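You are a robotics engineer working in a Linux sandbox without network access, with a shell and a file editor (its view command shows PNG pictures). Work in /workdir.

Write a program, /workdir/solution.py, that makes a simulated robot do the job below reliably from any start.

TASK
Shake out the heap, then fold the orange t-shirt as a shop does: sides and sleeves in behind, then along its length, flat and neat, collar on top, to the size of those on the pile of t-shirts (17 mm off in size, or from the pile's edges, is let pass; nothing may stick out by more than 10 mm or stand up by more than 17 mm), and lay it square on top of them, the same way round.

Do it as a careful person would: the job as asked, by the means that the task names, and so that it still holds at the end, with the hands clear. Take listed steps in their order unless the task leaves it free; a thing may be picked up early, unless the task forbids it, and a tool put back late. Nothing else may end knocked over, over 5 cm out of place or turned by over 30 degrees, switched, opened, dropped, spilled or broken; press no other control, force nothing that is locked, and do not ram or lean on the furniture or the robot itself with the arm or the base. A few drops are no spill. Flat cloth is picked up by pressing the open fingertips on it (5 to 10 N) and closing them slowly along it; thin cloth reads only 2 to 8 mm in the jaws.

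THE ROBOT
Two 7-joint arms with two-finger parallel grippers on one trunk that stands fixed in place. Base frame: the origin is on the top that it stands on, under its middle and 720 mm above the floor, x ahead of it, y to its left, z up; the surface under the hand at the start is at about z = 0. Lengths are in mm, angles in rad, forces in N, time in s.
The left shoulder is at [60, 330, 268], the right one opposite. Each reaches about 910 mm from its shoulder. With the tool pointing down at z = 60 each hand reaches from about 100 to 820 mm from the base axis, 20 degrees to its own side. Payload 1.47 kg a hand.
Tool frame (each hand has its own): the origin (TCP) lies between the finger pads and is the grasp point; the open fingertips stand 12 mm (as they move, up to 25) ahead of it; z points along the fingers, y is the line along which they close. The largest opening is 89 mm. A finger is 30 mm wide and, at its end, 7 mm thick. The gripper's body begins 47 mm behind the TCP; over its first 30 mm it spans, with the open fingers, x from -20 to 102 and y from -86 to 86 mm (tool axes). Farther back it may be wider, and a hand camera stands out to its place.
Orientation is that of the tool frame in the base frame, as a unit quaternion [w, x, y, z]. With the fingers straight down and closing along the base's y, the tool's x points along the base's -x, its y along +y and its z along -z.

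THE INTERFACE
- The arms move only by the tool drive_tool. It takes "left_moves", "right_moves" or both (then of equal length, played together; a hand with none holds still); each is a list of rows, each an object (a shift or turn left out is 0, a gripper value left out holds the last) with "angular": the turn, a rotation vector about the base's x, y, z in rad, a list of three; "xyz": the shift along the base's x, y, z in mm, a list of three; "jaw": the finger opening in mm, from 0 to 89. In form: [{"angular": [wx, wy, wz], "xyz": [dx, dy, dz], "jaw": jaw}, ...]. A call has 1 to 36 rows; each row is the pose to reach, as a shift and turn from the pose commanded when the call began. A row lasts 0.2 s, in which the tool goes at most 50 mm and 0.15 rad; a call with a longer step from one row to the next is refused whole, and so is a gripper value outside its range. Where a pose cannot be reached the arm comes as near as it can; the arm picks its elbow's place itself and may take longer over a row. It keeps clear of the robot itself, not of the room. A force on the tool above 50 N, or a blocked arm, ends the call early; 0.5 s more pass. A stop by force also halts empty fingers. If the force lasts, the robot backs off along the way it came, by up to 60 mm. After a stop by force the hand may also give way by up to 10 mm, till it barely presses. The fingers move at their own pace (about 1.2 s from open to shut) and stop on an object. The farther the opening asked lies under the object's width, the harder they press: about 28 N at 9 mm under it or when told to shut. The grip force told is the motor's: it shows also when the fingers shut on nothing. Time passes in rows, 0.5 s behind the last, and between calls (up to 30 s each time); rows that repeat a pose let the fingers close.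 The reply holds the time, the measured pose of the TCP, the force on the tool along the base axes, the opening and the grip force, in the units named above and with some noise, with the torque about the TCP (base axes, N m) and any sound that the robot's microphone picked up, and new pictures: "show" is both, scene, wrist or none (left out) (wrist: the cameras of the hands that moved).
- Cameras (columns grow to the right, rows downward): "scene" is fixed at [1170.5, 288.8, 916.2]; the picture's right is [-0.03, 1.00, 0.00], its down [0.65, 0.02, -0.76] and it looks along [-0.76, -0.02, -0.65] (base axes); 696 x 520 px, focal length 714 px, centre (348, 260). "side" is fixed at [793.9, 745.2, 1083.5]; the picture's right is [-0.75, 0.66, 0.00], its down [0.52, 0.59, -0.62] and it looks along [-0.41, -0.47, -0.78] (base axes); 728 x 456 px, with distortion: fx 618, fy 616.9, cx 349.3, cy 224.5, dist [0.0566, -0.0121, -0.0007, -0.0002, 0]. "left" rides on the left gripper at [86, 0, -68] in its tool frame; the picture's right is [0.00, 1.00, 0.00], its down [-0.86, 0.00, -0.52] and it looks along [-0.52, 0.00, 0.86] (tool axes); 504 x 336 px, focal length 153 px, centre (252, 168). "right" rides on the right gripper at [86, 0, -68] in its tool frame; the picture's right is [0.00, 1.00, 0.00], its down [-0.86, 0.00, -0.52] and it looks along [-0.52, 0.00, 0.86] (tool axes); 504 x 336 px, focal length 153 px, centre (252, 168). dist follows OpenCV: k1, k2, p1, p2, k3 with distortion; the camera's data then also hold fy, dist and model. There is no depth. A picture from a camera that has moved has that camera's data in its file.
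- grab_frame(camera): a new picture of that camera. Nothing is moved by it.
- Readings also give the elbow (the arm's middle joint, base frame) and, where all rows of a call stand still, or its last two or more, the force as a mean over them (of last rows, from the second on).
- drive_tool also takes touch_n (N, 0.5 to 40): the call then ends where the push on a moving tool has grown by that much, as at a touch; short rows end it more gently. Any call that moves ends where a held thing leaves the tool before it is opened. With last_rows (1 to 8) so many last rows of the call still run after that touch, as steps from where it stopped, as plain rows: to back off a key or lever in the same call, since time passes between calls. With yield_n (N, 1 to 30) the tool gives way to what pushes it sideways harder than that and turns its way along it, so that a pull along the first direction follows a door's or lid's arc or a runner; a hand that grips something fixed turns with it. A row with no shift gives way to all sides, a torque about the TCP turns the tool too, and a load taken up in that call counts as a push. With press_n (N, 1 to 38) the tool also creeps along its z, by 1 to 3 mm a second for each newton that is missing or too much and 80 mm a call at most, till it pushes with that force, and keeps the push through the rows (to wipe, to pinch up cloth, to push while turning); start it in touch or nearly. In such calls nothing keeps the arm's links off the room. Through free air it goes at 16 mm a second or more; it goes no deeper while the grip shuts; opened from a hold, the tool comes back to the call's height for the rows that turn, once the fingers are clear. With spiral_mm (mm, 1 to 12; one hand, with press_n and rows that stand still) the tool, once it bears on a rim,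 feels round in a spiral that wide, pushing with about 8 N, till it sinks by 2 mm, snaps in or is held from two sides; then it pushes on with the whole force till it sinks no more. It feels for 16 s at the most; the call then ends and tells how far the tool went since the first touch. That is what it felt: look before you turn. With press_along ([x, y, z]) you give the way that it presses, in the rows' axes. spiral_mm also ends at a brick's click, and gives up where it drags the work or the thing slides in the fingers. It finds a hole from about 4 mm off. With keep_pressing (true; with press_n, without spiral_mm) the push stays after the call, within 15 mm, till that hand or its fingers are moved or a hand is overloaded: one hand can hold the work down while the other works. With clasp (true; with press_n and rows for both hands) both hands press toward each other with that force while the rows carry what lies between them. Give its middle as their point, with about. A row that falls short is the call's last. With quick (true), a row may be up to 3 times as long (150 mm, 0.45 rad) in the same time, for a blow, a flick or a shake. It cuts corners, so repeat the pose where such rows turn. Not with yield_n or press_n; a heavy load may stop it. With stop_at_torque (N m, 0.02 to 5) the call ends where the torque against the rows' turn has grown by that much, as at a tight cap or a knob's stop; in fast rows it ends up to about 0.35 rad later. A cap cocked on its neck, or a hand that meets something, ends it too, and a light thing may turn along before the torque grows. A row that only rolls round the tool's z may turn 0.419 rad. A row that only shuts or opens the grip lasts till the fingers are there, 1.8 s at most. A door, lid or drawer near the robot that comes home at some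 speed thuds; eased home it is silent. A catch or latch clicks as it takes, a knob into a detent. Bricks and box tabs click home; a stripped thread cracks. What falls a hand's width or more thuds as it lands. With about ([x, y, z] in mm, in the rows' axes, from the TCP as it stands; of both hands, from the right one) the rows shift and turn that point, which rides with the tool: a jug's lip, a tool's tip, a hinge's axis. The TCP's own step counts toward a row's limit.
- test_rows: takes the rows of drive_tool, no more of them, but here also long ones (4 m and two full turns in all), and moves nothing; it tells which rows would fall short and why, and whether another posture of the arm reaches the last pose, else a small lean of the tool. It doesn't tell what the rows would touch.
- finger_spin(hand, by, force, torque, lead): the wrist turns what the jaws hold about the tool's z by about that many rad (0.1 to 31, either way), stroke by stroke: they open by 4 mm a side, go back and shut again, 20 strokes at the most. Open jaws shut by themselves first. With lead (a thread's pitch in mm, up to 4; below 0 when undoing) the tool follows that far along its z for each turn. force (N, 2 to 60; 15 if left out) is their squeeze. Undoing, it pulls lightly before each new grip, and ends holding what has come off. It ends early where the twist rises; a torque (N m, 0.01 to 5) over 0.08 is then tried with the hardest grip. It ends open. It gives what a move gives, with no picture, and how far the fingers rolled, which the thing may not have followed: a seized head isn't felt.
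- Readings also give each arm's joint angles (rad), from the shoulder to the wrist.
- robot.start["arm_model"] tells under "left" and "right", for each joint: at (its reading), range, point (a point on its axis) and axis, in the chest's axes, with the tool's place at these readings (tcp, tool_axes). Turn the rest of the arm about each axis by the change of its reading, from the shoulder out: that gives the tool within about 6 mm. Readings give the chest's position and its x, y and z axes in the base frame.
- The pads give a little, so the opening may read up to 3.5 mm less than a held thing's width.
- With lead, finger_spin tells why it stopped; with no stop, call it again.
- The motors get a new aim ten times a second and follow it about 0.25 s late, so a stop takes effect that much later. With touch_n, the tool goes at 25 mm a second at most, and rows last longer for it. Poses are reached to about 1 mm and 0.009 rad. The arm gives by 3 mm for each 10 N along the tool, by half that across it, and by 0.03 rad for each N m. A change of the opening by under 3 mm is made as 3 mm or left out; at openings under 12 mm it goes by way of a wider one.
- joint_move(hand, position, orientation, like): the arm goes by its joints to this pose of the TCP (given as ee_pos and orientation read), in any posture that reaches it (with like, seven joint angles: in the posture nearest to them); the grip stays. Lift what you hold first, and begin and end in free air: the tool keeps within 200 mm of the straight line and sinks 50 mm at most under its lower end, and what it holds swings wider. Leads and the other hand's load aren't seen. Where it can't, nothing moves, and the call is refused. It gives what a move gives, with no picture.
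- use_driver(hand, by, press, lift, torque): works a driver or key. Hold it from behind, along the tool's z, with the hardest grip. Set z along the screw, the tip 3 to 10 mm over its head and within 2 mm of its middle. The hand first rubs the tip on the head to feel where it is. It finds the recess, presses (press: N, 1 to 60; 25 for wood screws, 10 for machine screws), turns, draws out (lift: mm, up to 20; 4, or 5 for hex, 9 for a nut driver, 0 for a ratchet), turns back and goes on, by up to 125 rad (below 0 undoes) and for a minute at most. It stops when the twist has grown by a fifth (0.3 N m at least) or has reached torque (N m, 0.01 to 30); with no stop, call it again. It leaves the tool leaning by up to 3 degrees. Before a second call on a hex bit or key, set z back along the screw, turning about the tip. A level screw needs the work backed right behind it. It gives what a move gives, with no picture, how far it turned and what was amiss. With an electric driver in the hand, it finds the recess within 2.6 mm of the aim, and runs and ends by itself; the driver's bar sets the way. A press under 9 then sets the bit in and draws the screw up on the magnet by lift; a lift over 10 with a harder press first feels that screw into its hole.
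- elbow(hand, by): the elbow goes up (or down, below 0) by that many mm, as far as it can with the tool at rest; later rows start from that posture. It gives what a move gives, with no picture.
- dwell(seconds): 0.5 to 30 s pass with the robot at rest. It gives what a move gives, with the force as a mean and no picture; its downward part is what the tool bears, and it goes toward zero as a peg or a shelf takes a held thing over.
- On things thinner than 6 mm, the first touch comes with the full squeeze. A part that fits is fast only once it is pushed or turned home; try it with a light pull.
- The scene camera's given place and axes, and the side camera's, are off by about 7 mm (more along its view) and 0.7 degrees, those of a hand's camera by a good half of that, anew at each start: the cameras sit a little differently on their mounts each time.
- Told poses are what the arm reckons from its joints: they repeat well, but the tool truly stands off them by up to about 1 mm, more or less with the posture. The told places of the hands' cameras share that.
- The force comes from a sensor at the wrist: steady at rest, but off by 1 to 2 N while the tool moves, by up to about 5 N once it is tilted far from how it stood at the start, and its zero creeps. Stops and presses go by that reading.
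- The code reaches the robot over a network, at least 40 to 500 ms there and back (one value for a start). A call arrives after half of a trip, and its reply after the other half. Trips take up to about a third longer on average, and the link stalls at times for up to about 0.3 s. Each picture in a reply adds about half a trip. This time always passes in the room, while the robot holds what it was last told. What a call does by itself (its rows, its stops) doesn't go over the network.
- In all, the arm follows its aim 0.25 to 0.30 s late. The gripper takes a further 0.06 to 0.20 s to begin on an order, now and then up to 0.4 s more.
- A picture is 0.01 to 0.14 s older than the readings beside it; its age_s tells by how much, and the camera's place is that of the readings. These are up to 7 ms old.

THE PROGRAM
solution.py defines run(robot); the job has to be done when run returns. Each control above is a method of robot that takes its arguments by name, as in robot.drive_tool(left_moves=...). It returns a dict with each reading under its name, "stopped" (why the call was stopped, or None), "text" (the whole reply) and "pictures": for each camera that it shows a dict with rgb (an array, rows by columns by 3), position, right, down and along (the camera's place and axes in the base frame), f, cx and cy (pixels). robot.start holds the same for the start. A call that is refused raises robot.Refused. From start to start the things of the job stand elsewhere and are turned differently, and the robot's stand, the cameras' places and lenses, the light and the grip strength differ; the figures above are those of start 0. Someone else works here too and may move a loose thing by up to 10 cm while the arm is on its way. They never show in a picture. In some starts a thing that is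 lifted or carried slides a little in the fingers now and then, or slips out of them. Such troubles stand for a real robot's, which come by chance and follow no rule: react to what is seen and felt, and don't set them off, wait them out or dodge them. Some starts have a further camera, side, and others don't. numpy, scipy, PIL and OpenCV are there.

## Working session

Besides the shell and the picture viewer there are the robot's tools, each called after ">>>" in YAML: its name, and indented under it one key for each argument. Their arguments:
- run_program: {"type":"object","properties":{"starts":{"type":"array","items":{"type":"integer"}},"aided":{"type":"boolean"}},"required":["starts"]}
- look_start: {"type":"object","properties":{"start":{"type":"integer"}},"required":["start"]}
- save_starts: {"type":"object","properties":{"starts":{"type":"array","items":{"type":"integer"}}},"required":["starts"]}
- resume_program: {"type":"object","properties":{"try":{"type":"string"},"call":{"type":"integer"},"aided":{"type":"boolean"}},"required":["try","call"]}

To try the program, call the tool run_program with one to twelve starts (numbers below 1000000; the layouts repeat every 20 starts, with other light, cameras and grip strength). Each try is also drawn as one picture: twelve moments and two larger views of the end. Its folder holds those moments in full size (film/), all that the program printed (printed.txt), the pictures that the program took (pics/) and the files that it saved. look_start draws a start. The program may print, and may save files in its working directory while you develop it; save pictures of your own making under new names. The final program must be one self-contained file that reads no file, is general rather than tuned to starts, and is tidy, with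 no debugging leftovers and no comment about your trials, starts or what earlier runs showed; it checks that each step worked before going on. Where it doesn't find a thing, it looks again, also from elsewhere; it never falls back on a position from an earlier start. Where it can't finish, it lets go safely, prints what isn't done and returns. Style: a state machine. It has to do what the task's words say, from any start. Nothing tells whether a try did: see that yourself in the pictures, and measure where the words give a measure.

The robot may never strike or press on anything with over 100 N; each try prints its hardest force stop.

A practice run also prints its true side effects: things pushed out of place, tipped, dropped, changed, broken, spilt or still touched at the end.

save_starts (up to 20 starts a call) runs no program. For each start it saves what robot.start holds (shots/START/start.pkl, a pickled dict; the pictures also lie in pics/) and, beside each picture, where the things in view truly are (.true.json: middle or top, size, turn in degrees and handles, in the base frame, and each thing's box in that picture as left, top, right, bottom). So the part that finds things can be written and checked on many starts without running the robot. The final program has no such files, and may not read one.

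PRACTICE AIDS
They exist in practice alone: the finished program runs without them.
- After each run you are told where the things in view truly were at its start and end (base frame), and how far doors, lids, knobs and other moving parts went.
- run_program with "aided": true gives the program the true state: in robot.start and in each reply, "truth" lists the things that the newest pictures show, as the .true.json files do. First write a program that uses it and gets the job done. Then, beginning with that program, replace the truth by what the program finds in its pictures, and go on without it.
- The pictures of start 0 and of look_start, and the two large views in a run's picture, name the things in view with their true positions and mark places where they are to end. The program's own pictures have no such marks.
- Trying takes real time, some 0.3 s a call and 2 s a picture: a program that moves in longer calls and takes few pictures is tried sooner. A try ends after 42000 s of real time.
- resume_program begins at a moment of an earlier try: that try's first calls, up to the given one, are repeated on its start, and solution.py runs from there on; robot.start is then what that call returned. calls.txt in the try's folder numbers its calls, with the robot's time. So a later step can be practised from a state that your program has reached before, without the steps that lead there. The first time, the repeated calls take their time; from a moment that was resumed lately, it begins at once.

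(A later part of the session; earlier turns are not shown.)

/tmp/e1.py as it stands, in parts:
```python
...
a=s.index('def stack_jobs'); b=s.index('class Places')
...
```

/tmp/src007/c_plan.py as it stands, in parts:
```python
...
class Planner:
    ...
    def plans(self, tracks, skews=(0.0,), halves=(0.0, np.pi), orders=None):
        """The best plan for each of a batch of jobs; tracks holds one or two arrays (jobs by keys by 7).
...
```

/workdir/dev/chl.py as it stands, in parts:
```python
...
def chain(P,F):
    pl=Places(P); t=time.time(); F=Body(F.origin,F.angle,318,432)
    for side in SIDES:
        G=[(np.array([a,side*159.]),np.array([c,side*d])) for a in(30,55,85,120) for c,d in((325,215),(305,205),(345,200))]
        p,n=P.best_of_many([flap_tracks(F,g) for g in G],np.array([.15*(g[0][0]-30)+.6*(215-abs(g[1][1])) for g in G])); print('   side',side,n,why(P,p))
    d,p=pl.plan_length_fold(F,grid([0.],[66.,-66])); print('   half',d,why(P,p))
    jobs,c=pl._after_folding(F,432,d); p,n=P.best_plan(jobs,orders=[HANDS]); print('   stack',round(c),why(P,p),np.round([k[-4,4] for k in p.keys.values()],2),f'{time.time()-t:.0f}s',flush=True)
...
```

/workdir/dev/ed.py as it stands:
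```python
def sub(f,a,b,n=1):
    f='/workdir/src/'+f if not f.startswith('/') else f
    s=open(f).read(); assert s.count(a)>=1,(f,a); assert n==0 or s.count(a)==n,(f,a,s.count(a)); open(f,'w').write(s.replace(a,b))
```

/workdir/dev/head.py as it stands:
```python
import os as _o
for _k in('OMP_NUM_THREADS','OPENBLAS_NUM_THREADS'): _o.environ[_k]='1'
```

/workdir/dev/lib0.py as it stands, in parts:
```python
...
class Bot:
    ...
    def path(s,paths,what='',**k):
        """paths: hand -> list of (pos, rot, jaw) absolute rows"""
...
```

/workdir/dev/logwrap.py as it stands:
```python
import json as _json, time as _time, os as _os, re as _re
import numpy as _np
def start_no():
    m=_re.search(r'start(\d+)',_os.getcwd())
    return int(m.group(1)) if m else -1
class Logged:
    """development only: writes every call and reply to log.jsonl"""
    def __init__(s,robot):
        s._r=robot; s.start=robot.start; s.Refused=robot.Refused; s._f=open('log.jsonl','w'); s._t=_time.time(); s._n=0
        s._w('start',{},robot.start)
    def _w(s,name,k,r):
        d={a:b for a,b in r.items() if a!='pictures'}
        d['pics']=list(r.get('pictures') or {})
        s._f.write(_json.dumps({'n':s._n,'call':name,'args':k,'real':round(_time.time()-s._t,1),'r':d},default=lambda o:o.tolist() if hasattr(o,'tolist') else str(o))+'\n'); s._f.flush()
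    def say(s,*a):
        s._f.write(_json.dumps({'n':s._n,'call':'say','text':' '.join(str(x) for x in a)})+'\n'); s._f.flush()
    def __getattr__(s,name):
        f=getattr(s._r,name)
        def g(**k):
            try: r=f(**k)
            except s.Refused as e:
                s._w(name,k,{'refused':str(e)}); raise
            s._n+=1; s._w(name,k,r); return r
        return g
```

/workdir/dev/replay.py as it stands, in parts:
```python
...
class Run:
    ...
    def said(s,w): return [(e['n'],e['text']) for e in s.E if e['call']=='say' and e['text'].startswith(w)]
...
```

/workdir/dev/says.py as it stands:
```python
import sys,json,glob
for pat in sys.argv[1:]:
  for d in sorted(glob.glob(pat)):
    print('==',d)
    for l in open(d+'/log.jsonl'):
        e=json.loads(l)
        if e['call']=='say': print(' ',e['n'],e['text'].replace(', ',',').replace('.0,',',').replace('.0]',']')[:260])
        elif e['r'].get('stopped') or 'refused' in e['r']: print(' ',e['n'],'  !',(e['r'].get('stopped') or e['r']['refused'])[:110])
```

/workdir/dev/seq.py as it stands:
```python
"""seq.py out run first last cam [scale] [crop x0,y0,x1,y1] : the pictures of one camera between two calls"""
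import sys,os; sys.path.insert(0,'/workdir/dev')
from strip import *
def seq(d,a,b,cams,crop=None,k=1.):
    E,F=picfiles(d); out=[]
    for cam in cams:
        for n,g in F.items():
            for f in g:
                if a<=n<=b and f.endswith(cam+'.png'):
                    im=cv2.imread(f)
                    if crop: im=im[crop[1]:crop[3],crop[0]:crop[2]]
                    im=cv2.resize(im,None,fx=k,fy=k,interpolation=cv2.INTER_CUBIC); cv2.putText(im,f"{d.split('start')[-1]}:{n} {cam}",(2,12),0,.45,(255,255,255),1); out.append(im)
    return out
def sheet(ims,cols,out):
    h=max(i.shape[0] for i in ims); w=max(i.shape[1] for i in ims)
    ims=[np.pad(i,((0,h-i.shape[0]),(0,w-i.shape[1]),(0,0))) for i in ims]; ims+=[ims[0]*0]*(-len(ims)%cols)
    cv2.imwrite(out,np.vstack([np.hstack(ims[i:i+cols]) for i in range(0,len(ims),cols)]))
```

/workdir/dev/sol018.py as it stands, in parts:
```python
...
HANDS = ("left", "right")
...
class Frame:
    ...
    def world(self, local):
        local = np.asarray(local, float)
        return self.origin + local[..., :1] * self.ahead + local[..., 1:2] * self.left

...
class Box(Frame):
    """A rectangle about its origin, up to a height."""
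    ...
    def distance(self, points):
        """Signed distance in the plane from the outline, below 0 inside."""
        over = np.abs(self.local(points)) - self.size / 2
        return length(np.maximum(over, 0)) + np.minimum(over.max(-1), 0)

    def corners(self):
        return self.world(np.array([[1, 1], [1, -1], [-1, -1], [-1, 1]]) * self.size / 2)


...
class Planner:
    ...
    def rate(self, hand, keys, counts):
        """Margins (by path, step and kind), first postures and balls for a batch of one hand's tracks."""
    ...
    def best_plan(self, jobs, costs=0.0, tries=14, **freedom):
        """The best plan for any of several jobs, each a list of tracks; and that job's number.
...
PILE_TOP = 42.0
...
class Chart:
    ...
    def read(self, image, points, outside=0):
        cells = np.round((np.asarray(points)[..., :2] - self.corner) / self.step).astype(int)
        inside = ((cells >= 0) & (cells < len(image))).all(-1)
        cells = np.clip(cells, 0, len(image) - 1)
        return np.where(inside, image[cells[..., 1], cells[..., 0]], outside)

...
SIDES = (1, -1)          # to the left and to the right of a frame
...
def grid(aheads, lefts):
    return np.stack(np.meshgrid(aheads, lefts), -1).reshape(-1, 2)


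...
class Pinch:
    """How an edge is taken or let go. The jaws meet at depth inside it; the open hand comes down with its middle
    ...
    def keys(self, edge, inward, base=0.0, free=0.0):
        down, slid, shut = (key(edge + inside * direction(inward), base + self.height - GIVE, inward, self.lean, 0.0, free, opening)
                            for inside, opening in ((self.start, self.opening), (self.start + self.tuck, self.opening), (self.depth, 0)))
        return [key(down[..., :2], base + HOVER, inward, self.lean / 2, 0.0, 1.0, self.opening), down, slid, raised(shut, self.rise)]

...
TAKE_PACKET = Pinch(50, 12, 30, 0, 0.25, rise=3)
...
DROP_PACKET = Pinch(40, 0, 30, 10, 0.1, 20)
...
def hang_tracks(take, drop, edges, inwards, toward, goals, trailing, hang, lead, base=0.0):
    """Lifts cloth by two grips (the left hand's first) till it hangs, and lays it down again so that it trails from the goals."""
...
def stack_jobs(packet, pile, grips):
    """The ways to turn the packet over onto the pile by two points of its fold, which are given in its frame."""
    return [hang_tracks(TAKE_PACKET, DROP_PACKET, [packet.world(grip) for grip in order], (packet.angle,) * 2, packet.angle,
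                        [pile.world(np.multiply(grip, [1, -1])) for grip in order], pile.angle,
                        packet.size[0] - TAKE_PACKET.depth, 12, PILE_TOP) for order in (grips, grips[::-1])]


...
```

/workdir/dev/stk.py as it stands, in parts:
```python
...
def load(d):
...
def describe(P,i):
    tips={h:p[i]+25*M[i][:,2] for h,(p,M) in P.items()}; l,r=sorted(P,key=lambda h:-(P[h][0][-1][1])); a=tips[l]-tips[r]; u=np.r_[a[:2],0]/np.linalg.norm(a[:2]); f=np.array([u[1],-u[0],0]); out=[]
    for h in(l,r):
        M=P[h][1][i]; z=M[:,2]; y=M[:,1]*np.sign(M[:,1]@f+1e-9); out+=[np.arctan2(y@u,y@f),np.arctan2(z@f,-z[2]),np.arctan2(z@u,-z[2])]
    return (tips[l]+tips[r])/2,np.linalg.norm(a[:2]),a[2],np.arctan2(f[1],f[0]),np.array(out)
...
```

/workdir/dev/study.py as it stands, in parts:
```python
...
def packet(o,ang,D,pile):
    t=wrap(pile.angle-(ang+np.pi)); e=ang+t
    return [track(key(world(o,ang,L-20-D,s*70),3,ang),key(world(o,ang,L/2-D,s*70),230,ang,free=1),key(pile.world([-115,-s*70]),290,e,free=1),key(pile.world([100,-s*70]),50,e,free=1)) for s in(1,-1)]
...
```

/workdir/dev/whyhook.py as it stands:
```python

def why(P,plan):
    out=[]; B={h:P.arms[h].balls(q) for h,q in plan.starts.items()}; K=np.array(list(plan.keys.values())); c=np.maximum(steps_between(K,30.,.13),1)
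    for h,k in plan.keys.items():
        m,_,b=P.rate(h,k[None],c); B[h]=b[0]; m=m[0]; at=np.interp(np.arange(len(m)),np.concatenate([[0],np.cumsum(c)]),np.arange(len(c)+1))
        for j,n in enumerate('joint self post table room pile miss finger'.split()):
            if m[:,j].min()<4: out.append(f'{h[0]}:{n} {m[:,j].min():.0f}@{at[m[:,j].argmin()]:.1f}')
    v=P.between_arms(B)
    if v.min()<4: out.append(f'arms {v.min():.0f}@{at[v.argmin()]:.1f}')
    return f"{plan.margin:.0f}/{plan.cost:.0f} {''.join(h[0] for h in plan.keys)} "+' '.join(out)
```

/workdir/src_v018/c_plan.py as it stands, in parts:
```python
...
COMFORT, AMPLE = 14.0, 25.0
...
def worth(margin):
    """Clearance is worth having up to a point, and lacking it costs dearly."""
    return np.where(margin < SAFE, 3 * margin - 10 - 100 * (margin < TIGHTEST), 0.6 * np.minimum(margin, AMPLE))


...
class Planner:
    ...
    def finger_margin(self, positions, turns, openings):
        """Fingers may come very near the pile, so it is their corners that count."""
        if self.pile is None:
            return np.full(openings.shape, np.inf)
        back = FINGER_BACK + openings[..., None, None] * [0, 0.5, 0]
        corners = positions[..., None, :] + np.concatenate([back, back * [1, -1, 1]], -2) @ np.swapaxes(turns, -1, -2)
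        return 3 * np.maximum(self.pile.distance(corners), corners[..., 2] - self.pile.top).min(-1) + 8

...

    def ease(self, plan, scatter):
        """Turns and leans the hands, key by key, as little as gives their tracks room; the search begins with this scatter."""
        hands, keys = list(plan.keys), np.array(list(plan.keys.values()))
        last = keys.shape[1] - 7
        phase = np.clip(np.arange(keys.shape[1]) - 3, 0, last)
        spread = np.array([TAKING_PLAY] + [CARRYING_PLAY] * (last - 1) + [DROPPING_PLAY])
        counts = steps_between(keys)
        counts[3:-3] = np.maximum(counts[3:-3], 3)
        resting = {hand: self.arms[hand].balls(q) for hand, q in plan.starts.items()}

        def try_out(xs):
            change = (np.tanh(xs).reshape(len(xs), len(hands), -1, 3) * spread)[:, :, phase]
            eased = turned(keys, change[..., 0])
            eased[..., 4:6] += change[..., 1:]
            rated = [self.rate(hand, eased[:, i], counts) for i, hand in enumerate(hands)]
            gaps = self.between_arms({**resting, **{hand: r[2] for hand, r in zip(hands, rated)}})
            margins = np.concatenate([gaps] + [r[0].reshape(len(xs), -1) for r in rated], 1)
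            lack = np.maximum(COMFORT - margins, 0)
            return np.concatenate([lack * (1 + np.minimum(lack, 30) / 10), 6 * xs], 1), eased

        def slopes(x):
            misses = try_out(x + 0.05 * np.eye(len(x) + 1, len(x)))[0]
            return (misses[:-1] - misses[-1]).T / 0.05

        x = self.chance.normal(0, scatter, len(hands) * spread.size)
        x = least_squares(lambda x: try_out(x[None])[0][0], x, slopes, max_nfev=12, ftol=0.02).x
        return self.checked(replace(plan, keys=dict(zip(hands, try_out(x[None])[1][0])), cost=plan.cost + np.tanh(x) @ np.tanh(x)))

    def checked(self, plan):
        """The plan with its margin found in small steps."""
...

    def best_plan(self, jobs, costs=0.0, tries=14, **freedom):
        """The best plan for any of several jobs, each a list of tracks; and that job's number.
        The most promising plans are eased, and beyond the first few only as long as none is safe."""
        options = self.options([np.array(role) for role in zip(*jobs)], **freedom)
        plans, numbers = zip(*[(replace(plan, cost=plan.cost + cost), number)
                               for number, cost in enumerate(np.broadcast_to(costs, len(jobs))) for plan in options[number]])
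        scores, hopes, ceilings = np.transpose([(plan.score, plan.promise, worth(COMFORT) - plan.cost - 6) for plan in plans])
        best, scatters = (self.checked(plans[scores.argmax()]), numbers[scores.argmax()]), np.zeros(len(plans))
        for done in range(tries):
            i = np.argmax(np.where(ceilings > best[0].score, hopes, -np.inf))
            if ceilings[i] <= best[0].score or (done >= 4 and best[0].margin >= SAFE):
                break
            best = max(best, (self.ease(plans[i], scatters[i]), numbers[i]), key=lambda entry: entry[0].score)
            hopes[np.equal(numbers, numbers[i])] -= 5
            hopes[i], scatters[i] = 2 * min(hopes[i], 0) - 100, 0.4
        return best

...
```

View /workdir/view/a.png

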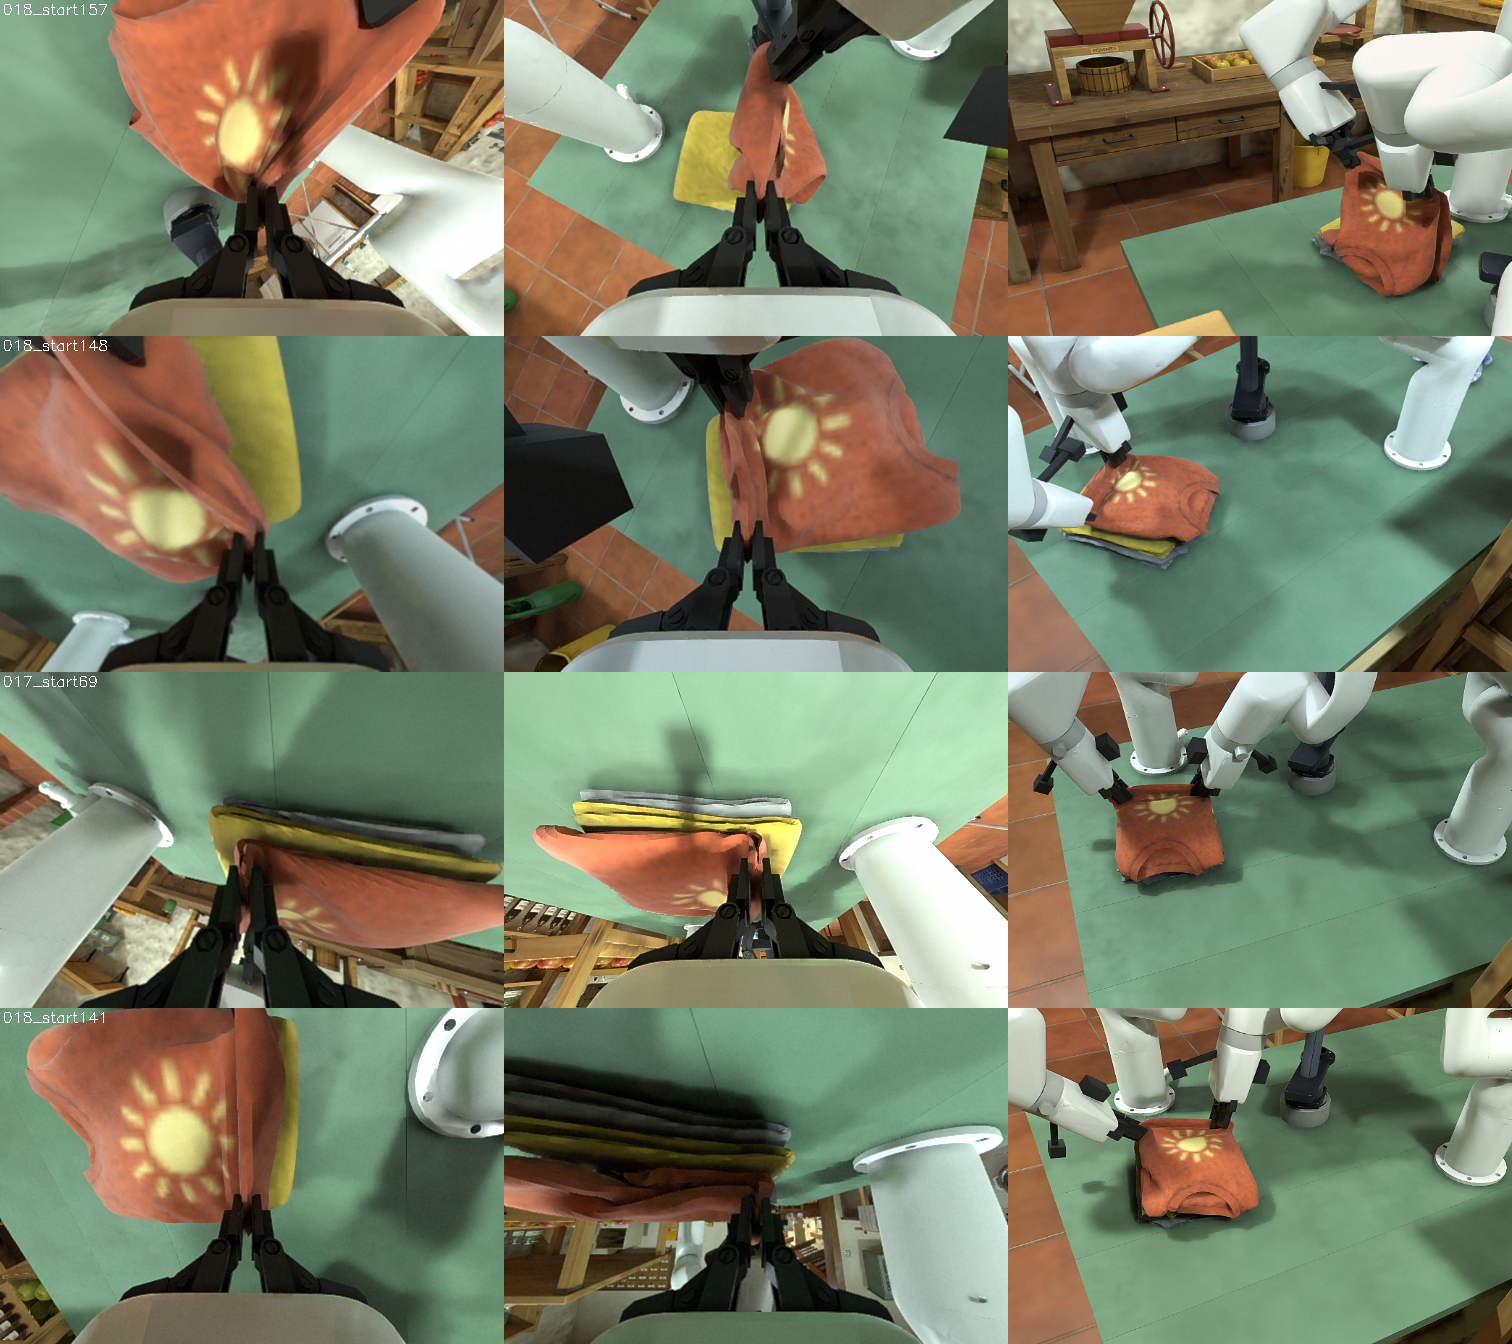

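```bash
cd /workdir && cat > /tmp/k4.py <<'E'
import sys,itertools; sys.path.insert(0,'dev')
from stk import *
X=[];Y=[];N=[]
for g in sys.argv[1:]:
    for d in sorted(glob.glob(g)):
        try: r=load(d)
        except Exception as e: continue
        if r is None: continue
        P,C,neck=r; n=len(P['left'][0]); D=[describe(P,i) for i in range(n)]; M=np.array([x[0] for x in D])
        top=M[:,2].argmax(); k=top+M[top:,0].argmax(); a,b=D[0][4],D[k][4]; k2=min(k+3,n-1); c=D[k2][4]
        if abs(neck[1])>60: continue
        f=dict(turn=-D[0][3],vy=(M[k]-M[k-1])[1],w=D[k][3]-D[k-1][3],dz=D[k][2],dz0=D[0][2],dp=(b[2]+b[5]-a[2]-a[5])/2,dp2=(c[2]+c[5]-a[2]-a[5])/2,p0=(a[2]+a[5])/2,p=(b[2]+b[5])/2,dlean=b[1]-b[4],lean=(b[1]+b[4])/2,yaw=(b[0]+b[3]-a[0]-a[3])/2,yaw0=(a[0]+a[3])/2,y0=M[0][1])
        X.append(list(f.values())); Y.append([(C[0,1]+C[1,1])/2,neck[1],neck[0]]); N.append(d)
X=np.array(X);Y=np.array(Y); names=list(f); print(len(X),'std',Y.std(0),'mean',Y.mean(0))
for j in range(3):
    res=[]
    for m in (1,2,3):
        for S in itertools.combinations(range(len(names)),m):
            A=np.c_[X[:,S],np.ones(len(X))]; H=A@np.linalg.pinv(A); e=(Y[:,j]-H@Y[:,j])/(1-np.diag(H)); res.append((np.sqrt((e**2).mean()),m,[names[i] for i in S],np.linalg.pinv(A)@Y[:,j]))
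    for m in (1,2,3):
        for r in sorted([r for r in res if r[1]==m],key=lambda r:r[0])[:2]: print(j,round(r[0],1),*r[2:])
E
python3 /tmp/k4.py 'runs/016_*' 'runs/017_*' 'runs/018_*'
```

```text
22 std [13.39 16.72  7.79] mean [  3.8    6.03 109.3 ]
0 9.1 ['y0'] [-0.09 13.16]
0 9.8 ['turn'] [ 16.79 -12.47]
0 8.4 ['yaw0', 'y0'] [24.12 -0.08 12.71]
0 9.0 ['dz0', 'y0'] [ 0.84 -0.09 11.56]
0 7.3 ['dz0', 'yaw0', 'y0'] [ 1.24 32.97 -0.07 10.18]
0 8.0 ['dz', 'yaw0', 'y0'] [-0.81 25.64 -0.07 10.02]
1 12.9 ['y0'] [-0.11 16.68]
1 13.6 ['vy'] [ 1.94 24.45]
1 11.7 ['yaw0', 'y0'] [39.72 -0.08 15.94]
1 12.4 ['dz0', 'y0'] [-1.16 -0.11 18.91]
1 11.8 ['dz0', 'yaw0', 'y0'] [-0.75 34.38 -0.09 17.47]
1 11.9 ['yaw', 'yaw0', 'y0'] [18.91 61.08 -0.08 15.63]
2 8.2 ['dz0'] [ -0.99 110.56]
2 8.3 ['p'] [ -1.12 109.33]
2 8.1 ['w', 'dz0'] [ 61.19  -1.15 106.2 ]
2 8.3 ['turn', 'w'] [ -5.97 110.15 106.88]
2 7.9 ['w', 'dz', 'dp'] [118.44  -1.85 -38.77 100.33]
2 8.0 ['turn', 'vy', 'w'] [-16.12   0.75 205.45 116.77]
```

```bash
cd /workdir && for s in 140 142 153; do python3 dev/says.py runs/018_start$s | grep -v "LOOK\|square_up\|JAWS\|RELEASE\|fit_\|force on the tool changed" | cut -c1-215 | head -32; done
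```

```text
== runs/018_start140
  0 STATE survey t 0.0 real 0
  20 STATE inspect t 33.2 real 136
  23 STATE shake_out t 37.3 real 153
  23 PLAN 11/3 lr  from [[503,356],[342,242]] to [[224,410],[-37,120]] lean/pitch [[0,-0.04,-0,0.17],[-0,0.01,-0.25,0.12]]
  34   ! stopped in row 14 (right hand): the held thing left the tool; the commanded pose is now the measured one
  38 SETBACK shake_out the shirt slipped from the fingers
  39 STATE inspect t 82.8 real 2153
  45 STATE shake_out t 94.5 real 2194
  45 PLAN 6/2 lr  from [[217,390],[455,256]] to [[224,410],[-37,120]] lean/pitch [[0,0.05,-0.02,-0.08],[0,-0,0.25,-0.11]]
  59   ! stopped in row 18 (left hand): the arm was blocked; the commanded pose is now the measured one
  59 SETBACK shake_out a hand was stopped (stopped in row 18 (left hand): the arm was blocked; the commanded pose is now the measured one)
  62 STATE inspect t 146.1 real 3460
  67 STATE spread t 155.7 real 3495
  67 PLAN 11/8 lr  from [[375,129],[203,-78]] to [[527,369],[583,106]] lean/pitch [[0,-0.35,-0.5,0],[0,0,-0.5,-0]]
  83 STATE inspect t 222.8 real 4456
  88 TRUE z3 [[5,149,2],[-7,-142,17],[305,150,2],[295,-172,6],[411,-22,2]] top 52.0 open 0.87
  88 STATE spread t 230.8 real 4488
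  88 PLAN 5/22 lr  from [[534,384],[579,106]] to [[259,359],[541,359]] lean/pitch [[0,0.01,0.47,-0.01],[0,-0.21,0.5,-0]]
  103 STATE inspect t 295.0 real 5631
  108 STATE spread t 305.0 real 5668
  108 PLAN 12/5 lr  from [[556,364],[273,362]] to [[525,376],[584,99]] lean/pitch [[0,0.1,-0.5,0],[0,-0,-0.5,0]]
  125 STATE inspect t 375.5 real 6430
  130 TRUE z3 [[1,153,2],[-11,-149,6],[276,170,7],[351,-175,22],[414,14,2]] top 59.0 open 0.87
  130 STATE fold_sides t 384.3 real 6457
  130 PLAN 6/5 lr  from [[578,97],[309,25]] to [[554,209],[281,156]] lean/pitch [[0,-0.01,0.68,-0.02],[0,0.17,-0.67,0.06]]
  140 STATE fold_sides t 416.3 real 6754
  146 TRUE z5 [[16,22,15],[-2,-151,6],[280,23,12],[359,-178,22],[424,9,2]] top 43.0 open 0.71
  146 PLAN 12/13 lr  from [[515,367],[213,341]] to [[538,288],[265,159]] lean/pitch [[0,0.13,-0.7,0],[0,-0.08,-0.69,0.01]]
  152   ! stopped in row 3 (left hand): the arm was blocked (arm near the other arm); the commanded pose is now the meas
  152 SETBACK fold_sides a hand met something on its way down
  153 STATE fold_sides t 450.3 real 6864
== runs/018_start142
  0 STATE survey t 0.0 real 0
  20 STATE inspect t 30.6 real 127
  24 STATE shake_out t 35.5 real 148
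  24 PLAN 9/0 lr  from [[733,346],[601,197]] to [[366,125],[627,-165]] lean/pitch [[0,0.23,0,0],[-0,-0,0,0]]
  39 STATE inspect t 82.0 real 2130
  44 STATE spread t 90.9 real 2164
  44 PLAN 4/2 lr  from [[260,-74],[448,-275]] to [[492,153],[223,96]] lean/pitch [[0,0.04,-0.28,0.35],[0,0,0.5,-0.01]]
  59 STATE inspect t 154.1 real 3496
  64 TRUE z3 [[1,147,10],[12,-165,2],[314,168,1],[314,-168,10],[424,4,2]] top 33.0 open 0.93
  64 STATE fold_sides t 165.3 real 3538
  64 PLAN 12/2 lr  from [[490,137],[594,-130]] to [[382,112],[414,-172]] lean/pitch [[0,0.24,-0.7,0],[0,0.28,0.71,-0.01]]
  73   ! stopped in row 16 (left hand): the held thing left the tool; the commanded pose is now the measured one
  75 SETBACK fold_sides the shirt slipped from the fingers
  76 STATE fold_sides t 191.8 real 4005
  82 TRUE z5 [[1,45,15],[6,-158,2],[323,26,21],[308,-167,10],[420,0,2]] top 39.0 open 0.72
  82 PLAN 13/1 lr  from [[220,83],[238,-183]] to [[333,105],[408,-149]] lean/pitch [[0,-0.19,0.7,0],[0,0.02,-0.7,0]]
  93 STATE fold_sides t 227.1 real 4530
  98 TRUE z5 [[3,54,16],[7,-18,10],[334,51,20],[311,-32,21],[423,10,2]] top 34.0 open 0.52
  98 STATE fold_length t 232.4 real 4552
  98 PLAN 11/2 rl  from [[433,129],[302,105]] to [[502,-242],[371,-266]] lean/pitch [[0.11,-0.3,-0.7,-0.24],[0.03,0.11,-0.7,0.23]]
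  109 STATE stack t 260.9 real 5076
  119 TRUE z10 [[434,44,6],[431,-20,5],[355,48,12],[349,-38,18],[436,11,2]] top 41.0 open 0.27
  119 PLAN 10/6 lr  from [[469,-92],[343,-125]] to [[732,-64],[602,-64]] lean/pitch [[0.25,-0.23,-0.31,-0.11],[-0.25,-0.23,0.21,-0.44]]
  131 STATE check t 306.5 real 5844
  136 TRUE z57 [[66,33,46],[38,-114,15],[17,32,53],[37,-98,52],[111,-11,43]] top 78.0 open 0.3
== runs/018_start153
  0 STATE survey t 0.0 real 0
  20 STATE inspect t 35.9 real 143
  24 STATE shake_out t 42.2 real 171
  24 PLAN 18/-25 lr  from [[464,-192],[593,-340]] to [[348,336],[119,20]] lean/pitch [[0,0,0,0],[0,-0.01,0,-0]]
  39 STATE inspect t 82.1 real 2011
  44 STATE spread t 88.7 real 2039
  44 PLAN 1/1 lr r:pile 1@9.0 from [[478,192],[313,-35]] to [[501,-23],[222,-53]] lean/pitch [[0,-0.01,-0.48,-0.06],[0,-0,-0.5,0.04]]
  59 STATE inspect t 155.5 real 3872
  65 TRUE z3 [[15,161,2],[9,-157,2],[322,158,8],[309,-162,1],[422,8,2]] top 27.0 open 0.91
  65 STATE fold_sides t 165.8 real 3911
  65 PLAN 17/3 rl  from [[214,-38],[158,226]] to [[326,-26],[316,243]] lean/pitch [[0,-0,0.7,0],[0,-0,0.7,0]]
  75 STATE fold_sides t 189.3 real 4325
  80 TRUE z5 [[5,16,19],[6,-166,2],[309,34,24],[307,-170,1],[420,-2,2]] top 37.0 open 0.7
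  80 PLAN 17/1 rl  from [[491,-18],[518,257]] to [[396,-26],[334,241]] lean/pitch [[0,-0,0.7,0],[0,0,-0.7,0]]
  90 STATE fold_sides t 249.8 real 4895
  95 TRUE z5 [[11,27,19],[14,-23,18],[321,62,23],[309,-28,22],[425,13,2]] top 35.0 open 0.52
  95 STATE fold_length t 258.5 real 4928
  95 PLAN 12/5 lr  from [[296,-43],[419,-32]] to [[267,336],[390,346]] lean/pitch [[-0.09,0.33,0.67,-0.19],[-0.1,-0.23,0.59,-0.38]]
  107 STATE stack t 306.9 real 5535
  116 TRUE z10 [[408,25,5],[437,-26,7],[352,60,12],[344,-36,19],[445,16,2]] top 42.0 open 0.28
  116 PLAN -21/5 lr r:self -21@9.8 r:room -6@9.8 from [[421,212],[284,183]] to [[181,-190],[186,-330]] lean/pitch [[-0.25,-0.3,-0.13,0.21],[-0.24,0.1,0.28,0.51]]
  116 SETBACK stack the hands have no room to take the shirt there
  116 STATE stack t 324.7 real 5617
  124 TRUE z10 [[408,25,5],[437,-26,7],[352,60,12],[344,-36,19],[445,16,2]] top 42.0 open 0.28
  124 PLAN -22/9 lr r:self -22@9.8 r:room -6@9.8 from [[420,212],[284,181]] to [[181,-190],[185,-330]] lean/pitch [[-0.25,-0.28,-0.12,0.22],[-0.25,0.1,0.26,0.5]]
  124 SETBACK stack the hands have no room to take the shirt there
  124 STATE stack t 360.3 real 5751
  132 TRUE z10 [[408,25,5],[437,-26,7],[352,60,12],[344,-36,19],[445,16,2]] top 42.0 open 0.28
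  132 PLAN -21/5 lr r:self -21@9.8 r:room -6@9.8 from [[419,211],[283,182]] to [[182,-191],[186,-330]] lean/pitch [[-0.25,-0.29,-0.13,0.19],[-0.24,0.1,0.28,0.49]]
  132 SETBACK stack the hands have no room to take the shirt there
  132 STATE stack t 396.1 real 5881
```

```bash
cd /workdir && for d in runs/018_*; do python3 dev/says.py $d | grep "STATE" | awk -v d=${d#runs/018_start} '{printf "%s%s@%s ", (NR==1? d": ":""), substr($3,1,6), $7} END{print ""}' | cut -c1-260; done; cat dev/xlib.py | head -80
```

```text
140: survey@0 inspec@136 shake_@153 inspec@2153 shake_@2194 inspec@3460 spread@3495 inspec@4456 spread@4488 inspec@5631 spread@5668 inspec@6430 fold_s@6457 fold_s@6754 fold_s@6864 fold_s@7365 fold_l@7390 fold_s@7412 fold_l@7519 stack@8099 check@8799 
141: survey@0 inspec@152 shake_@180 inspec@2092 spread@2119 inspec@2930 fold_s@2957 fold_s@3712 fold_s@4347 fold_l@4379 stack@4963 check@5894 
142: survey@0 inspec@127 shake_@148 inspec@2130 spread@2164 inspec@3496 fold_s@3538 fold_s@4005 fold_s@4530 fold_l@4552 stack@5076 check@5844 
144: survey@0 inspec@156 shake_@186 inspec@2268 spread@2308 inspec@3245 fold_s@3280 fold_s@3920 fold_s@4540 fold_l@4572 stack@5205 check@6014 
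146: survey@0 inspec@140 shake_@163 inspec@2261 spread@2289 inspec@3263 spread@3288 inspec@3584 spread@3689 inspec@3980 spread@4099 inspec@4763 spread@4799 inspec@5181 spread@5318 inspec@5603 spread@5713 inspec@6044 spread@6152 inspec@6469 spread@6552 
147: survey@0 inspec@137 shake_@162 inspec@2067 spread@2104 inspec@3328 fold_s@3359 fold_s@3872 fold_s@4403 fold_l@4433 stack@4885 check@5781 
148: survey@0 inspec@150 shake_@179 inspec@2054 spread@2093 inspec@2742 fold_s@2780 fold_s@3171 fold_s@3714 fold_l@3755 stack@4381 check@5308 
150: survey@0 inspec@151 shake_@181 inspec@1996 spread@2024 inspec@2799 fold_s@2834 fold_s@3330 fold_s@3869 fold_l@3903 stack@4494 check@5321 
152: survey@0 inspec@147 shake_@164 inspec@1881 spread@2155 inspec@4116 fold_s@4149 fold_s@4565 fold_s@5140 fold_l@5173 stack@5707 check@6334 
153: survey@0 inspec@143 shake_@171 inspec@2011 spread@2039 inspec@3872 fold_s@3911 fold_s@4325 fold_s@4895 fold_l@4928 stack@5535 stack@5617 stack@5751 stack@5881 stack@6006 stack@6140 stack@6279 stack@6393 stack@6499 
157: survey@0 inspec@133 shake_@157 inspec@2248 spread@2271 inspec@3216 fold_s@3250 fold_s@3728 fold_s@4303 fold_l@4340 stack@4907 check@5944 
158: survey@0 inspec@155 shake_@181 inspec@2072 spread@2419 inspec@4465 fold_s@4497 fold_s@5130 fold_s@5675 fold_l@5706 stack@6148 check@6726 
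# ======== experiment helpers
def truth_of(job,cams=('scene','left','right')):
    for c in cams:
        r=job.hands.robot.grab_frame(camera=c)
        for t in r.get('truth') or []:
            if t['name'].startswith('orange'): return t
def report(job,tag,F,t=None):
    t=t or truth_of(job)
    if t is None: job.hands.robot.say('TRUE',tag,'none'); return None
    P=np.array(t['own_corners']+[t['neck']],float); L=np.column_stack([F.local(P),P[:,2]])
    L=np.vstack([L[:2][np.argsort(-L[:2,1])],L[2:4][np.argsort(-L[2:4,1])],L[4:]])
    job.hands.robot.say('TRUE',tag,np.round(L).astype(int).tolist(),'top',t['top_z'],'open',t['lies_open']); return L
def true_body(t):
    P=np.array(t['own_corners'],float)[:,:2]; o=P[:2].mean(0); n=np.array(t['neck'],float)[:2]
    return Body(o,heading(n-o),length(P[0]-P[1]),length(n-o)+20)
def true_tips(t,F):
    L=F.local(np.array(t['own_corners'],float)[2:]); return dict(zip(SIDES,L[np.argsort(-L[:,1])]))
```

```bash
cd /workdir && python3 - <<'E'
import json
for s in (141,152,158):
    E=[json.loads(l) for l in open(f'runs/018_start{s}/log.jsonl')]; T={}
    for e in E:
        if e['call']!='say':
            for t in e['r'].get('truth') or []: T[t['name']]=t
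    for k,t in T.items():
        if 'shirt' in k and (s==141 or 'orange' in k): print(s,t)
E
cat dev/x5.py | head -70; cat dev/build.sh; ls dev
```

```text
141 {'name': 'orange t-shirt', 'centre': [253.0, -140.0, 58.0], 'corners': [[136.0, -115.0, 62.0], [212.0, -263.0, 67.0], [399.0, -145.0, 53.0], [311.0, 4.0, 42.0]], 'top_z': 83.0, 'own_corners': [[294.0, -61.0, 48.0], [296.0, -150.0, 44.0], [314.0, -163.0, 56.0], [264.0, -104.0, 63.0]], 'lies_open': 0.29, 'neck': [362.0, -72.0, 42.0]}
141 {'name': 'folded yellow t-shirt', 'centre': [267.0, -135.0, 31.0], 'size': [189.0, 229.0, 21.0], 'yaw': -57.0, 'tilt': 0, 'foot_top_z': [21.0, 42.0]}
141 {'name': 'folded grey t-shirt', 'centre': [282.0, -138.0, 10.0], 'size': [189.0, 229.0, 21.0], 'yaw': -59.0, 'tilt': 0, 'foot_top_z': [-2.0, 22.0]}
152 {'name': 'orange t-shirt', 'centre': [263.0, -172.0, 57.0], 'corners': [[152.0, -126.0, 60.0], [193.0, -278.0, 64.0], [401.0, -219.0, 43.0], [345.0, -54.0, 50.0]], 'top_z': 80.0, 'own_corners': [[312.0, -108.0, 47.0], [337.0, -180.0, 45.0], [305.0, -181.0, 56.0], [276.0, -140.0, 56.0]], 'lies_open': 0.28, 'neck': [382.0, -144.0, 43.0]}
158 {'name': 'orange t-shirt', 'centre': [376.0, -222.0, 56.0], 'corners': [[386.0, -72.0, 45.0], [246.0, -248.0, 59.0], [383.0, -352.0, 62.0], [517.0, -188.0, 43.0]], 'top_z': 80.0, 'own_corners': [[390.0, -153.0, 49.0], [466.0, -213.0, 45.0], [433.0, -213.0, 54.0], [378.0, -204.0, 63.0]], 'lies_open': 0.29, 'neck': [449.0, -120.0, 42.0]}
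# diagnostics only: more pictures, truth in the log
SHOW={'on':None}
_drive=Hands.drive
def _d(s,rows,**o):
    if SHOW['on'] and not o.get('press_n'): o['show']=SHOW['on']
    return _drive(s,rows,**o)
Hands.drive=_d
_snap=Eyes.snap; SNAPS=[]
def _s(s,hand): SNAPS.append(hand); return _snap(s,hand)
Eyes.snap=_s
_take=Handling.take
def _t(s,plan,*a):
    try: _take(s,plan,*a)
    finally: s.hands.robot.say('JAWS',[s.hands.width(h) for h in plan.keys])
    for h in s.keys: s.hands.robot.grab_frame(camera=h)
Handling.take=_t
def _shown(name,cls,what):
    f=getattr(cls,name)
    def g(s,*a):
        old=SHOW['on']; SHOW['on']=old or what
        try: return f(s,*a)
        finally: SHOW['on']=old
    setattr(cls,name,g)
_shown('fold_over',Handling,'wrist')
_carry=Handling.carry
def _c(s,first,last,paces):
    if (first,last)!=(4,7): return _carry(s,first,last,paces)
    SHOW['on']='both'
    try: return _carry(s,first,last,paces)
    finally: SHOW['on']=None
Handling.carry=_c
_rel=Handling.release
def _r(s): s.hands.robot.say('RELEASE jaws',[s.hands.width(h) for h in s.keys]); return _rel(s)
Handling.release=_r
_look=Job.look_at_shirt
def _l(s,*a,**k):
    p=_look(s,*a,**k); z=k.get('z',3); hand=SNAPS[-2]; s.hands.robot._hand=hand
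    t=getattr(s.hands.robot,'_truth',None)
    if t:
        F=s.pile if z>40 else s.body or s.laid
        if F is not None: report(s,f'z{z:.0f}',F,t)
    return p
Job.look_at_shirt=_l
_w=Logged._w
def _w2(s,name,k,r):
    for t in r.get('truth') or []:
        if t['name'].startswith('orange'): s._truth=t
    _w(s,name,k,r)
Logged._w=_w2; Logged._truth=None
_sq=square_up
_stack_jobs=stack_jobs
_check=Job.check
def _ch(s):
    r=_check(s); s.eyes.sidestep(s.hands.robot._hand); return r
Job.check=_ch
_plf=Places.plan_length_fold
def _p(s,*a):
    return _plf(s,*a)
Places.plan_length_fold=_p
#!/bin/sh
# build.sh out [extra files]
out=$1; shift
cat /workdir/dev/head.py /workdir/src/?_*.py /workdir/dev/logwrap.py /workdir/dev/whyhook.py /workdir/dev/trace.py "$@" > $out
build.sh
calls.py
caps.py
chl.py
e0.py
e1.py
e2.py
e3.py
ed.py
ends.py
endv.py
env.py
final.py
geo.py
head.py
heap_heap.npy
kin.py
layouts.json
layouts.py
lib0.py
logwrap.py
mock.py
mont.py
plot.py
pt.py
replay.py
says.py
seq.py
showlog.py
sol007.py
sol013.py
sol017.py
sol018.py
src007
stereo.py
stk.py
strip.py
study.py
trace.py
whyhook.py
x1.py
x2.py
x3.py
x4.py
x5.py
x6.py
xlib.py
xtra.py
```

```bash
cd /workdir && cp -r src src_v018b 2>/dev/null; cat dev/whyhook.py; cat > /tmp/t1.py <<'E'
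exec(open('/workdir/dev/chl.py').read())
d='runs/018_start153'; R=Run(d); P=R.P
b=eval(R.said('square_up')[4][1][10:]); print([t for n,t in R.said('square_up')][:5]); packet=Box(np.array(b['origin']),np.radians(b['angle']),np.array(b['size']))
grips=grid([-packet.size[0]/2],np.array(SIDES)*(packet.size[1]/2-28))
t=time.time(); p,n=P.best_plan(stack_jobs(packet,R.pile,grips),orders=[HANDS]); print(why(P,p),time.time()-t)
np.set_printoptions(precision=2,suppress=True,linewidth=200)
for h,k in p.keys.items():
    m=P.rate(h,k[None],[1]*(len(k)-1))[0][0]; print(h); print(np.c_[k,m.round()])
E
python3 /tmp/t1.py
```

```text
def why(P,plan):
    out=[]; B={h:P.arms[h].balls(q) for h,q in plan.starts.items()}; K=np.array(list(plan.keys.values())); c=np.maximum(steps_between(K,30.,.13),1)
    for h,k in plan.keys.items():
        m,_,b=P.rate(h,k[None],c); B[h]=b[0]; m=m[0]; at=np.interp(np.arange(len(m)),np.concatenate([[0],np.cumsum(c)]),np.arange(len(c)+1))
        for j,n in enumerate('joint self post table room pile miss finger'.split()):
            if m[:,j].min()<4: out.append(f'{h[0]}:{n} {m[:,j].min():.0f}@{at[m[:,j].argmin()]:.1f}')
    v=P.between_arms(B)
    if v.min()<4: out.append(f'arms {v.min():.0f}@{at[v.argmin()]:.1f}')
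    return f"{plan.margin:.0f}/{plan.cost:.0f} {''.join(h[0] for h in plan.keys)} "+' '.join(out)
["square_up {'origin': [265.3, -253.7], 'angle': 4.5, 'size': [216.4, 176.4], 'top': 0.0}", "square_up {'origin': [265.3, -253.8], 'angle': 4.4, 'size': [216.4, 176.6], 'top': 0.0}", "square_up {'origin': [264.1, -253.5], 'angle': 4.3, 'size': [216.0, 176.8], 'top': 0.0}", "square_up {'origin': [264.1, -253.7], 'angle': 4.4, 'size': [216.0, 176.3], 'top': 0.0}", "square_up {'origin': [338.7, 276.8], 'angle': 99.7, 'size': [226.0, 195.6], 'top': 0.0}"]
-19/4 lr r:self -19@9.8 r:room -5@9.8 33.83435416221619
left
[[ 424.52  189.    130.      4.87   -0.12   -0.29    1.     50.    206.    259.    173.    346.     95.    539.     30.    892.  ]
 [ 424.52  189.     -3.2     4.87   -0.25   -0.29    0.     50.    199.    255.    174.     73.     92.    524.     30.    880.  ]
 [ 424.52  189.     -3.2     4.87   -0.25   -0.29    0.     50.    199.    255.    174.     73.     92.    524.     30.    880.  ]
 [ 421.49  206.75   -0.2     4.87   -0.25   -0.29    0.      0.    191.    251.    173.     67.     94.    556.     30.   1000.  ]
 [ 404.97  303.35  147.      4.93   -0.2    -0.17    1.      0.    159.    229.    174.    367.     94.    737.     30.   1286.  ]
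 [ 335.84  -16.66  307.6     5.58   -0.23   -0.24    1.      0.    202.    276.    175.    412.     86.    601.     30.    805.  ]
 [ 384.58 -174.62  243.      6.49    0.12   -0.23    1.      0.     33.    292.    178.    412.     71.    483.     30.    611.  ]
 [ 177.19 -190.57   52.      6.13   -0.05    0.2     1.      0.     13.    297.    150.    191.     57.    107.     28.     38.  ]
 [ 167.22 -191.34   52.      6.13   -0.05    0.2     1.     40.      9.    296.    144.    193.     57.    109.     30.     38.  ]
 [ 147.28 -192.87   52.      6.13   -0.05    0.2     1.     40.      3.    296.    133.    193.     56.    109.     30.     38.  ]
 [ 147.28 -192.87  175.2     6.13   -0.1     0.19    1.     40.     18.    308.    127.    412.     58.    353.     30.    408.  ]]
right
[[ 286.92  165.48  130.      4.9    -0.12    0.08    1.     50.    221.    266.    159.    346.     52.    328.     30.    821.  ]
 [ 286.92  165.48   -3.2     4.9    -0.25    0.09    0.     50.    186.    245.    171.     73.     55.    324.     30.    809.  ]
 [ 286.92  165.48   -3.2     4.9    -0.25    0.09    0.     50.    186.    245.    171.     73.     55.    324.     30.    809.  ]
 [ 283.88  183.23   -0.2     4.9    -0.25    0.09    0.      0.    198.    254.    169.     67.     54.    318.     30.    935.  ]
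 [ 267.37  279.82  147.      4.69    0.04    0.21    1.      0.    140.    321.     91.    383.     45.    328.     30.   1263.  ]
 [ 249.99 -126.74  307.6     5.49    0.02    0.27    1.      0.    129.    151.    212.    412.     45.    328.     30.    805.  ]
 [ 395.29 -313.8   243.      6.33    0.01    0.2     1.      0.    108.    170.    234.    412.     45.    328.     30.    611.  ]
 [ 187.9  -329.76   52.      6.85    0.29    0.49    1.      0.    -48.     13.    188.     -6.     19.     80.     30.     38.  ]
 [ 177.93 -330.53   52.      6.85    0.29    0.49    1.     40.    -44.      4.    188.      0.     19.     81.     30.     38.  ]
 [ 157.99 -332.06   52.      6.85    0.29    0.49    1.     40.    -41.    -14.    185.      3.     16.     76.     30.     38.  ]
 [ 157.99 -332.06  175.2     6.85    0.25    0.51    1.     40.    -30.    -12.    197.     88.     20.    241.     30.    408.  ]]
```

```bash
cd /workdir && rm -rf src_v018b && cat > /tmp/e1.py <<'E'
exec(open('/workdir/dev/ed.py').read())
sub('c_plan.py','''    def ease(self, plan, scatter):
        """Turns and leans the hands, key by key, as little as gives their tracks room; the search begins with this scatter."""
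        hands, keys = list(plan.keys), np.array(list(plan.keys.values()))''','''    def ease(self, plan, scatter, comfort):
        """Turns and leans the hands, key by key, as little as gives their tracks this margin; the search begins with this scatter."""
        hands, keys, price = list(plan.keys), np.array(list(plan.keys.values())), COMFORT / comfort''')
sub('c_plan.py','''            lack = np.maximum(COMFORT - margins, 0)
            return np.concatenate([lack * (1 + np.minimum(lack, 30) / 10), 6 * xs], 1), eased''','''            lack = np.maximum(comfort - margins, 0)
            return np.concatenate([lack * (1 + np.minimum(lack, 30) / 10), 6 * price * xs], 1), eased''')
sub('c_plan.py','''        return self.checked(replace(plan, keys=dict(zip(hands, try_out(x[None])[1][0])), cost=plan.cost + np.tanh(x) @ np.tanh(x)))''',
'''        return self.checked(replace(plan, keys=dict(zip(hands, try_out(x[None])[1][0])), cost=plan.cost + price * np.tanh(x) @ np.tanh(x)))''')
sub('c_plan.py','def best_plan(self, jobs, costs=0.0, tries=14, **freedom):','def best_plan(self, jobs, costs=0.0, tries=14, comfort=COMFORT, **freedom):')
sub('c_plan.py','worth(COMFORT) - plan.cost - 6) for plan in plans])','worth(comfort) - plan.cost - 0.4 * comfort) for plan in plans])')
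sub('c_plan.py','self.ease(plans[i], scatters[i])','self.ease(plans[i], scatters[i], comfort)')
sub('c_plan.py','''        """Fingers may come very near the pile, so it is their corners that count."""''','''        """Open fingers may come very near the pile, so it is their corners that count; shut ones carry cloth and go faster."""''')
sub('c_plan.py','''        return 3 * np.maximum(self.pile.distance(corners), corners[..., 2] - self.pile.top).min(-1) + 8''','''        beside = self.pile.distance(corners) - 10 * (openings[..., None] < 1)
        return 3 * np.maximum(beside, corners[..., 2] - self.pile.top).min(-1) + 8''')
E
python3 /tmp/e1.py; cat > /tmp/t2.py <<'E'
exec(open('/workdir/dev/chl.py').read())
np.set_printoptions(precision=2,suppress=True,linewidth=200)
def jobs(packet,pile,inset,drop,back):
    grips=grid([-packet.size[0]/2],np.array(SIDES)*(packet.size[1]/2-inset))
    J=[hang_tracks(TAKE_PACKET, drop, [packet.world(grip) for grip in order], (packet.angle,) * 2, packet.angle,
        [pile.world(np.multiply(grip, [1, -1])) for grip in order], pile.angle, packet.size[0] - TAKE_PACKET.depth, 12, PILE_TOP) for order in (grips, grips[::-1])]
    for k in itertools.chain(*J): k[-1,:2]+=back*pile.ahead
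    return J
for s in sys.argv[1:]:
    R=Run('runs/018_start'+s); P=R.P; n=R.said('STATE stack')[0][0]
    b=eval([t for m,t in R.said('square_up') if m>=n][2][10:]); packet=Box(np.array(b['origin']),np.radians(b['angle']),np.array(b['size']))
    for inset,drop,back in ((28,DROP_PACKET,50),(44,DROP_PACKET,50),(28,Pinch(40,18,30,10,.1,2),50)):
        t=time.time(); p,n=P.best_plan(jobs(packet,R.pile,inset,drop,back),orders=[HANDS],comfort=6.,tries=6); print(s,inset,drop.start,why(P,p),f'{time.time()-t:.0f}s',np.array([k[[1,6,7],4:6].ravel() for k in p.keys.values()]).ravel(),flush=True)
E
(python3 /tmp/t2.py 153 148 > /tmp/o1 &  python3 /tmp/t2.py 157 144 > /tmp/o2; wait; cat /tmp/o1 /tmp/o2)
```

```text
153 28 0 -15/6 lr r:self -15@9.0 r:room 2@9.0 20s [-0.24 -0.21  0.06 -0.13 -0.16 -0.25 -0.26  0.16 -0.02  0.23  0.31  0.41]
153 44 0 -16/5 lr r:self -16@9.0 arms 3@5.8 19s [-0.24 -0.34  0.22 -0.22 -0.08 -0.2  -0.25  0.27  0.08  0.37 -0.03  0.4 ]
153 28 18 1/6 lr r:self -1@9.0 r:room 2@9.6 arms 3@0.8 15s [ 0.28  0.37  0.27  0.31  0.01  0.39 -0.2   0.34  0.21  0.3   0.15  0.4 ]
148 28 0 -12/5 lr l:post -12@6.8 15s [ 0.26  0.33  0.05  0.43 -0.03  0.04  0.23 -0.15 -0.04 -0.2  -0.12 -0.38]
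148 44 0 -9/21 lr l:post -9@6.9 l:room 2@3.8 r:room 1@4.4 arms 1@4.4 17s [ 0.32  0.44  0.15  0.3   0.17  0.02 -0.12  0.73  0.22  0.53  0.17  0.66]
148 28 18 -8/18 lr l:post -8@6.9 arms -4@9.0 19s [ 0.3   0.54 -0.25  0.07 -0.13  0.1  -0.19  0.27 -0.19  0.73 -0.17  0.39]
157 28 0 -15/18 lr r:room 0@5.0 arms -15@5.1 19s [ 0.27  0.48  0.09 -0.12  0.28  0.41 -0.13  0.21  0.37  0.4   0.01  0.57]
157 44 0 -8/15 lr l:post -8@9.0 arms 0@5.6 19s [ 0.22  0.53 -0.13  0.06  0.13  0.47  0.24 -0.22 -0.52 -0.6   0.19 -0.4 ]
157 28 18 -15/17 lr l:post -16@9.0 r:room -4@4.7 r:pile 3@3.0 arms -5@5.5 17s [ 0.32  0.1  -0.25 -0.05  0.09  0.35 -0.13  0.29 -0.47  0.33 -0.14  0.54]
144 28 0 -4/7 lr l:post -4@9.0 arms 3@4.5 17s [ 0.24  0.15 -0.27  0.16  0.09  0.21  0.25 -0.12 -0.02 -0.21  0.04 -0.41]
144 44 0 -4/14 lr l:post -4@9.0 arms 2@5.2 18s [ 0.28  0.56 -0.1   0.19  0.12  0.41 -0.18  0.4   0.36  0.49  0.13  0.57]
144 28 18 -8/7 lr l:joint 2@9.0 l:post -9@9.0 17s [-0.25 -0.25 -0.21 -0.34 -0.12 -0.27  0.25 -0.1  -0.13 -0.16  0.01 -0.35]
```

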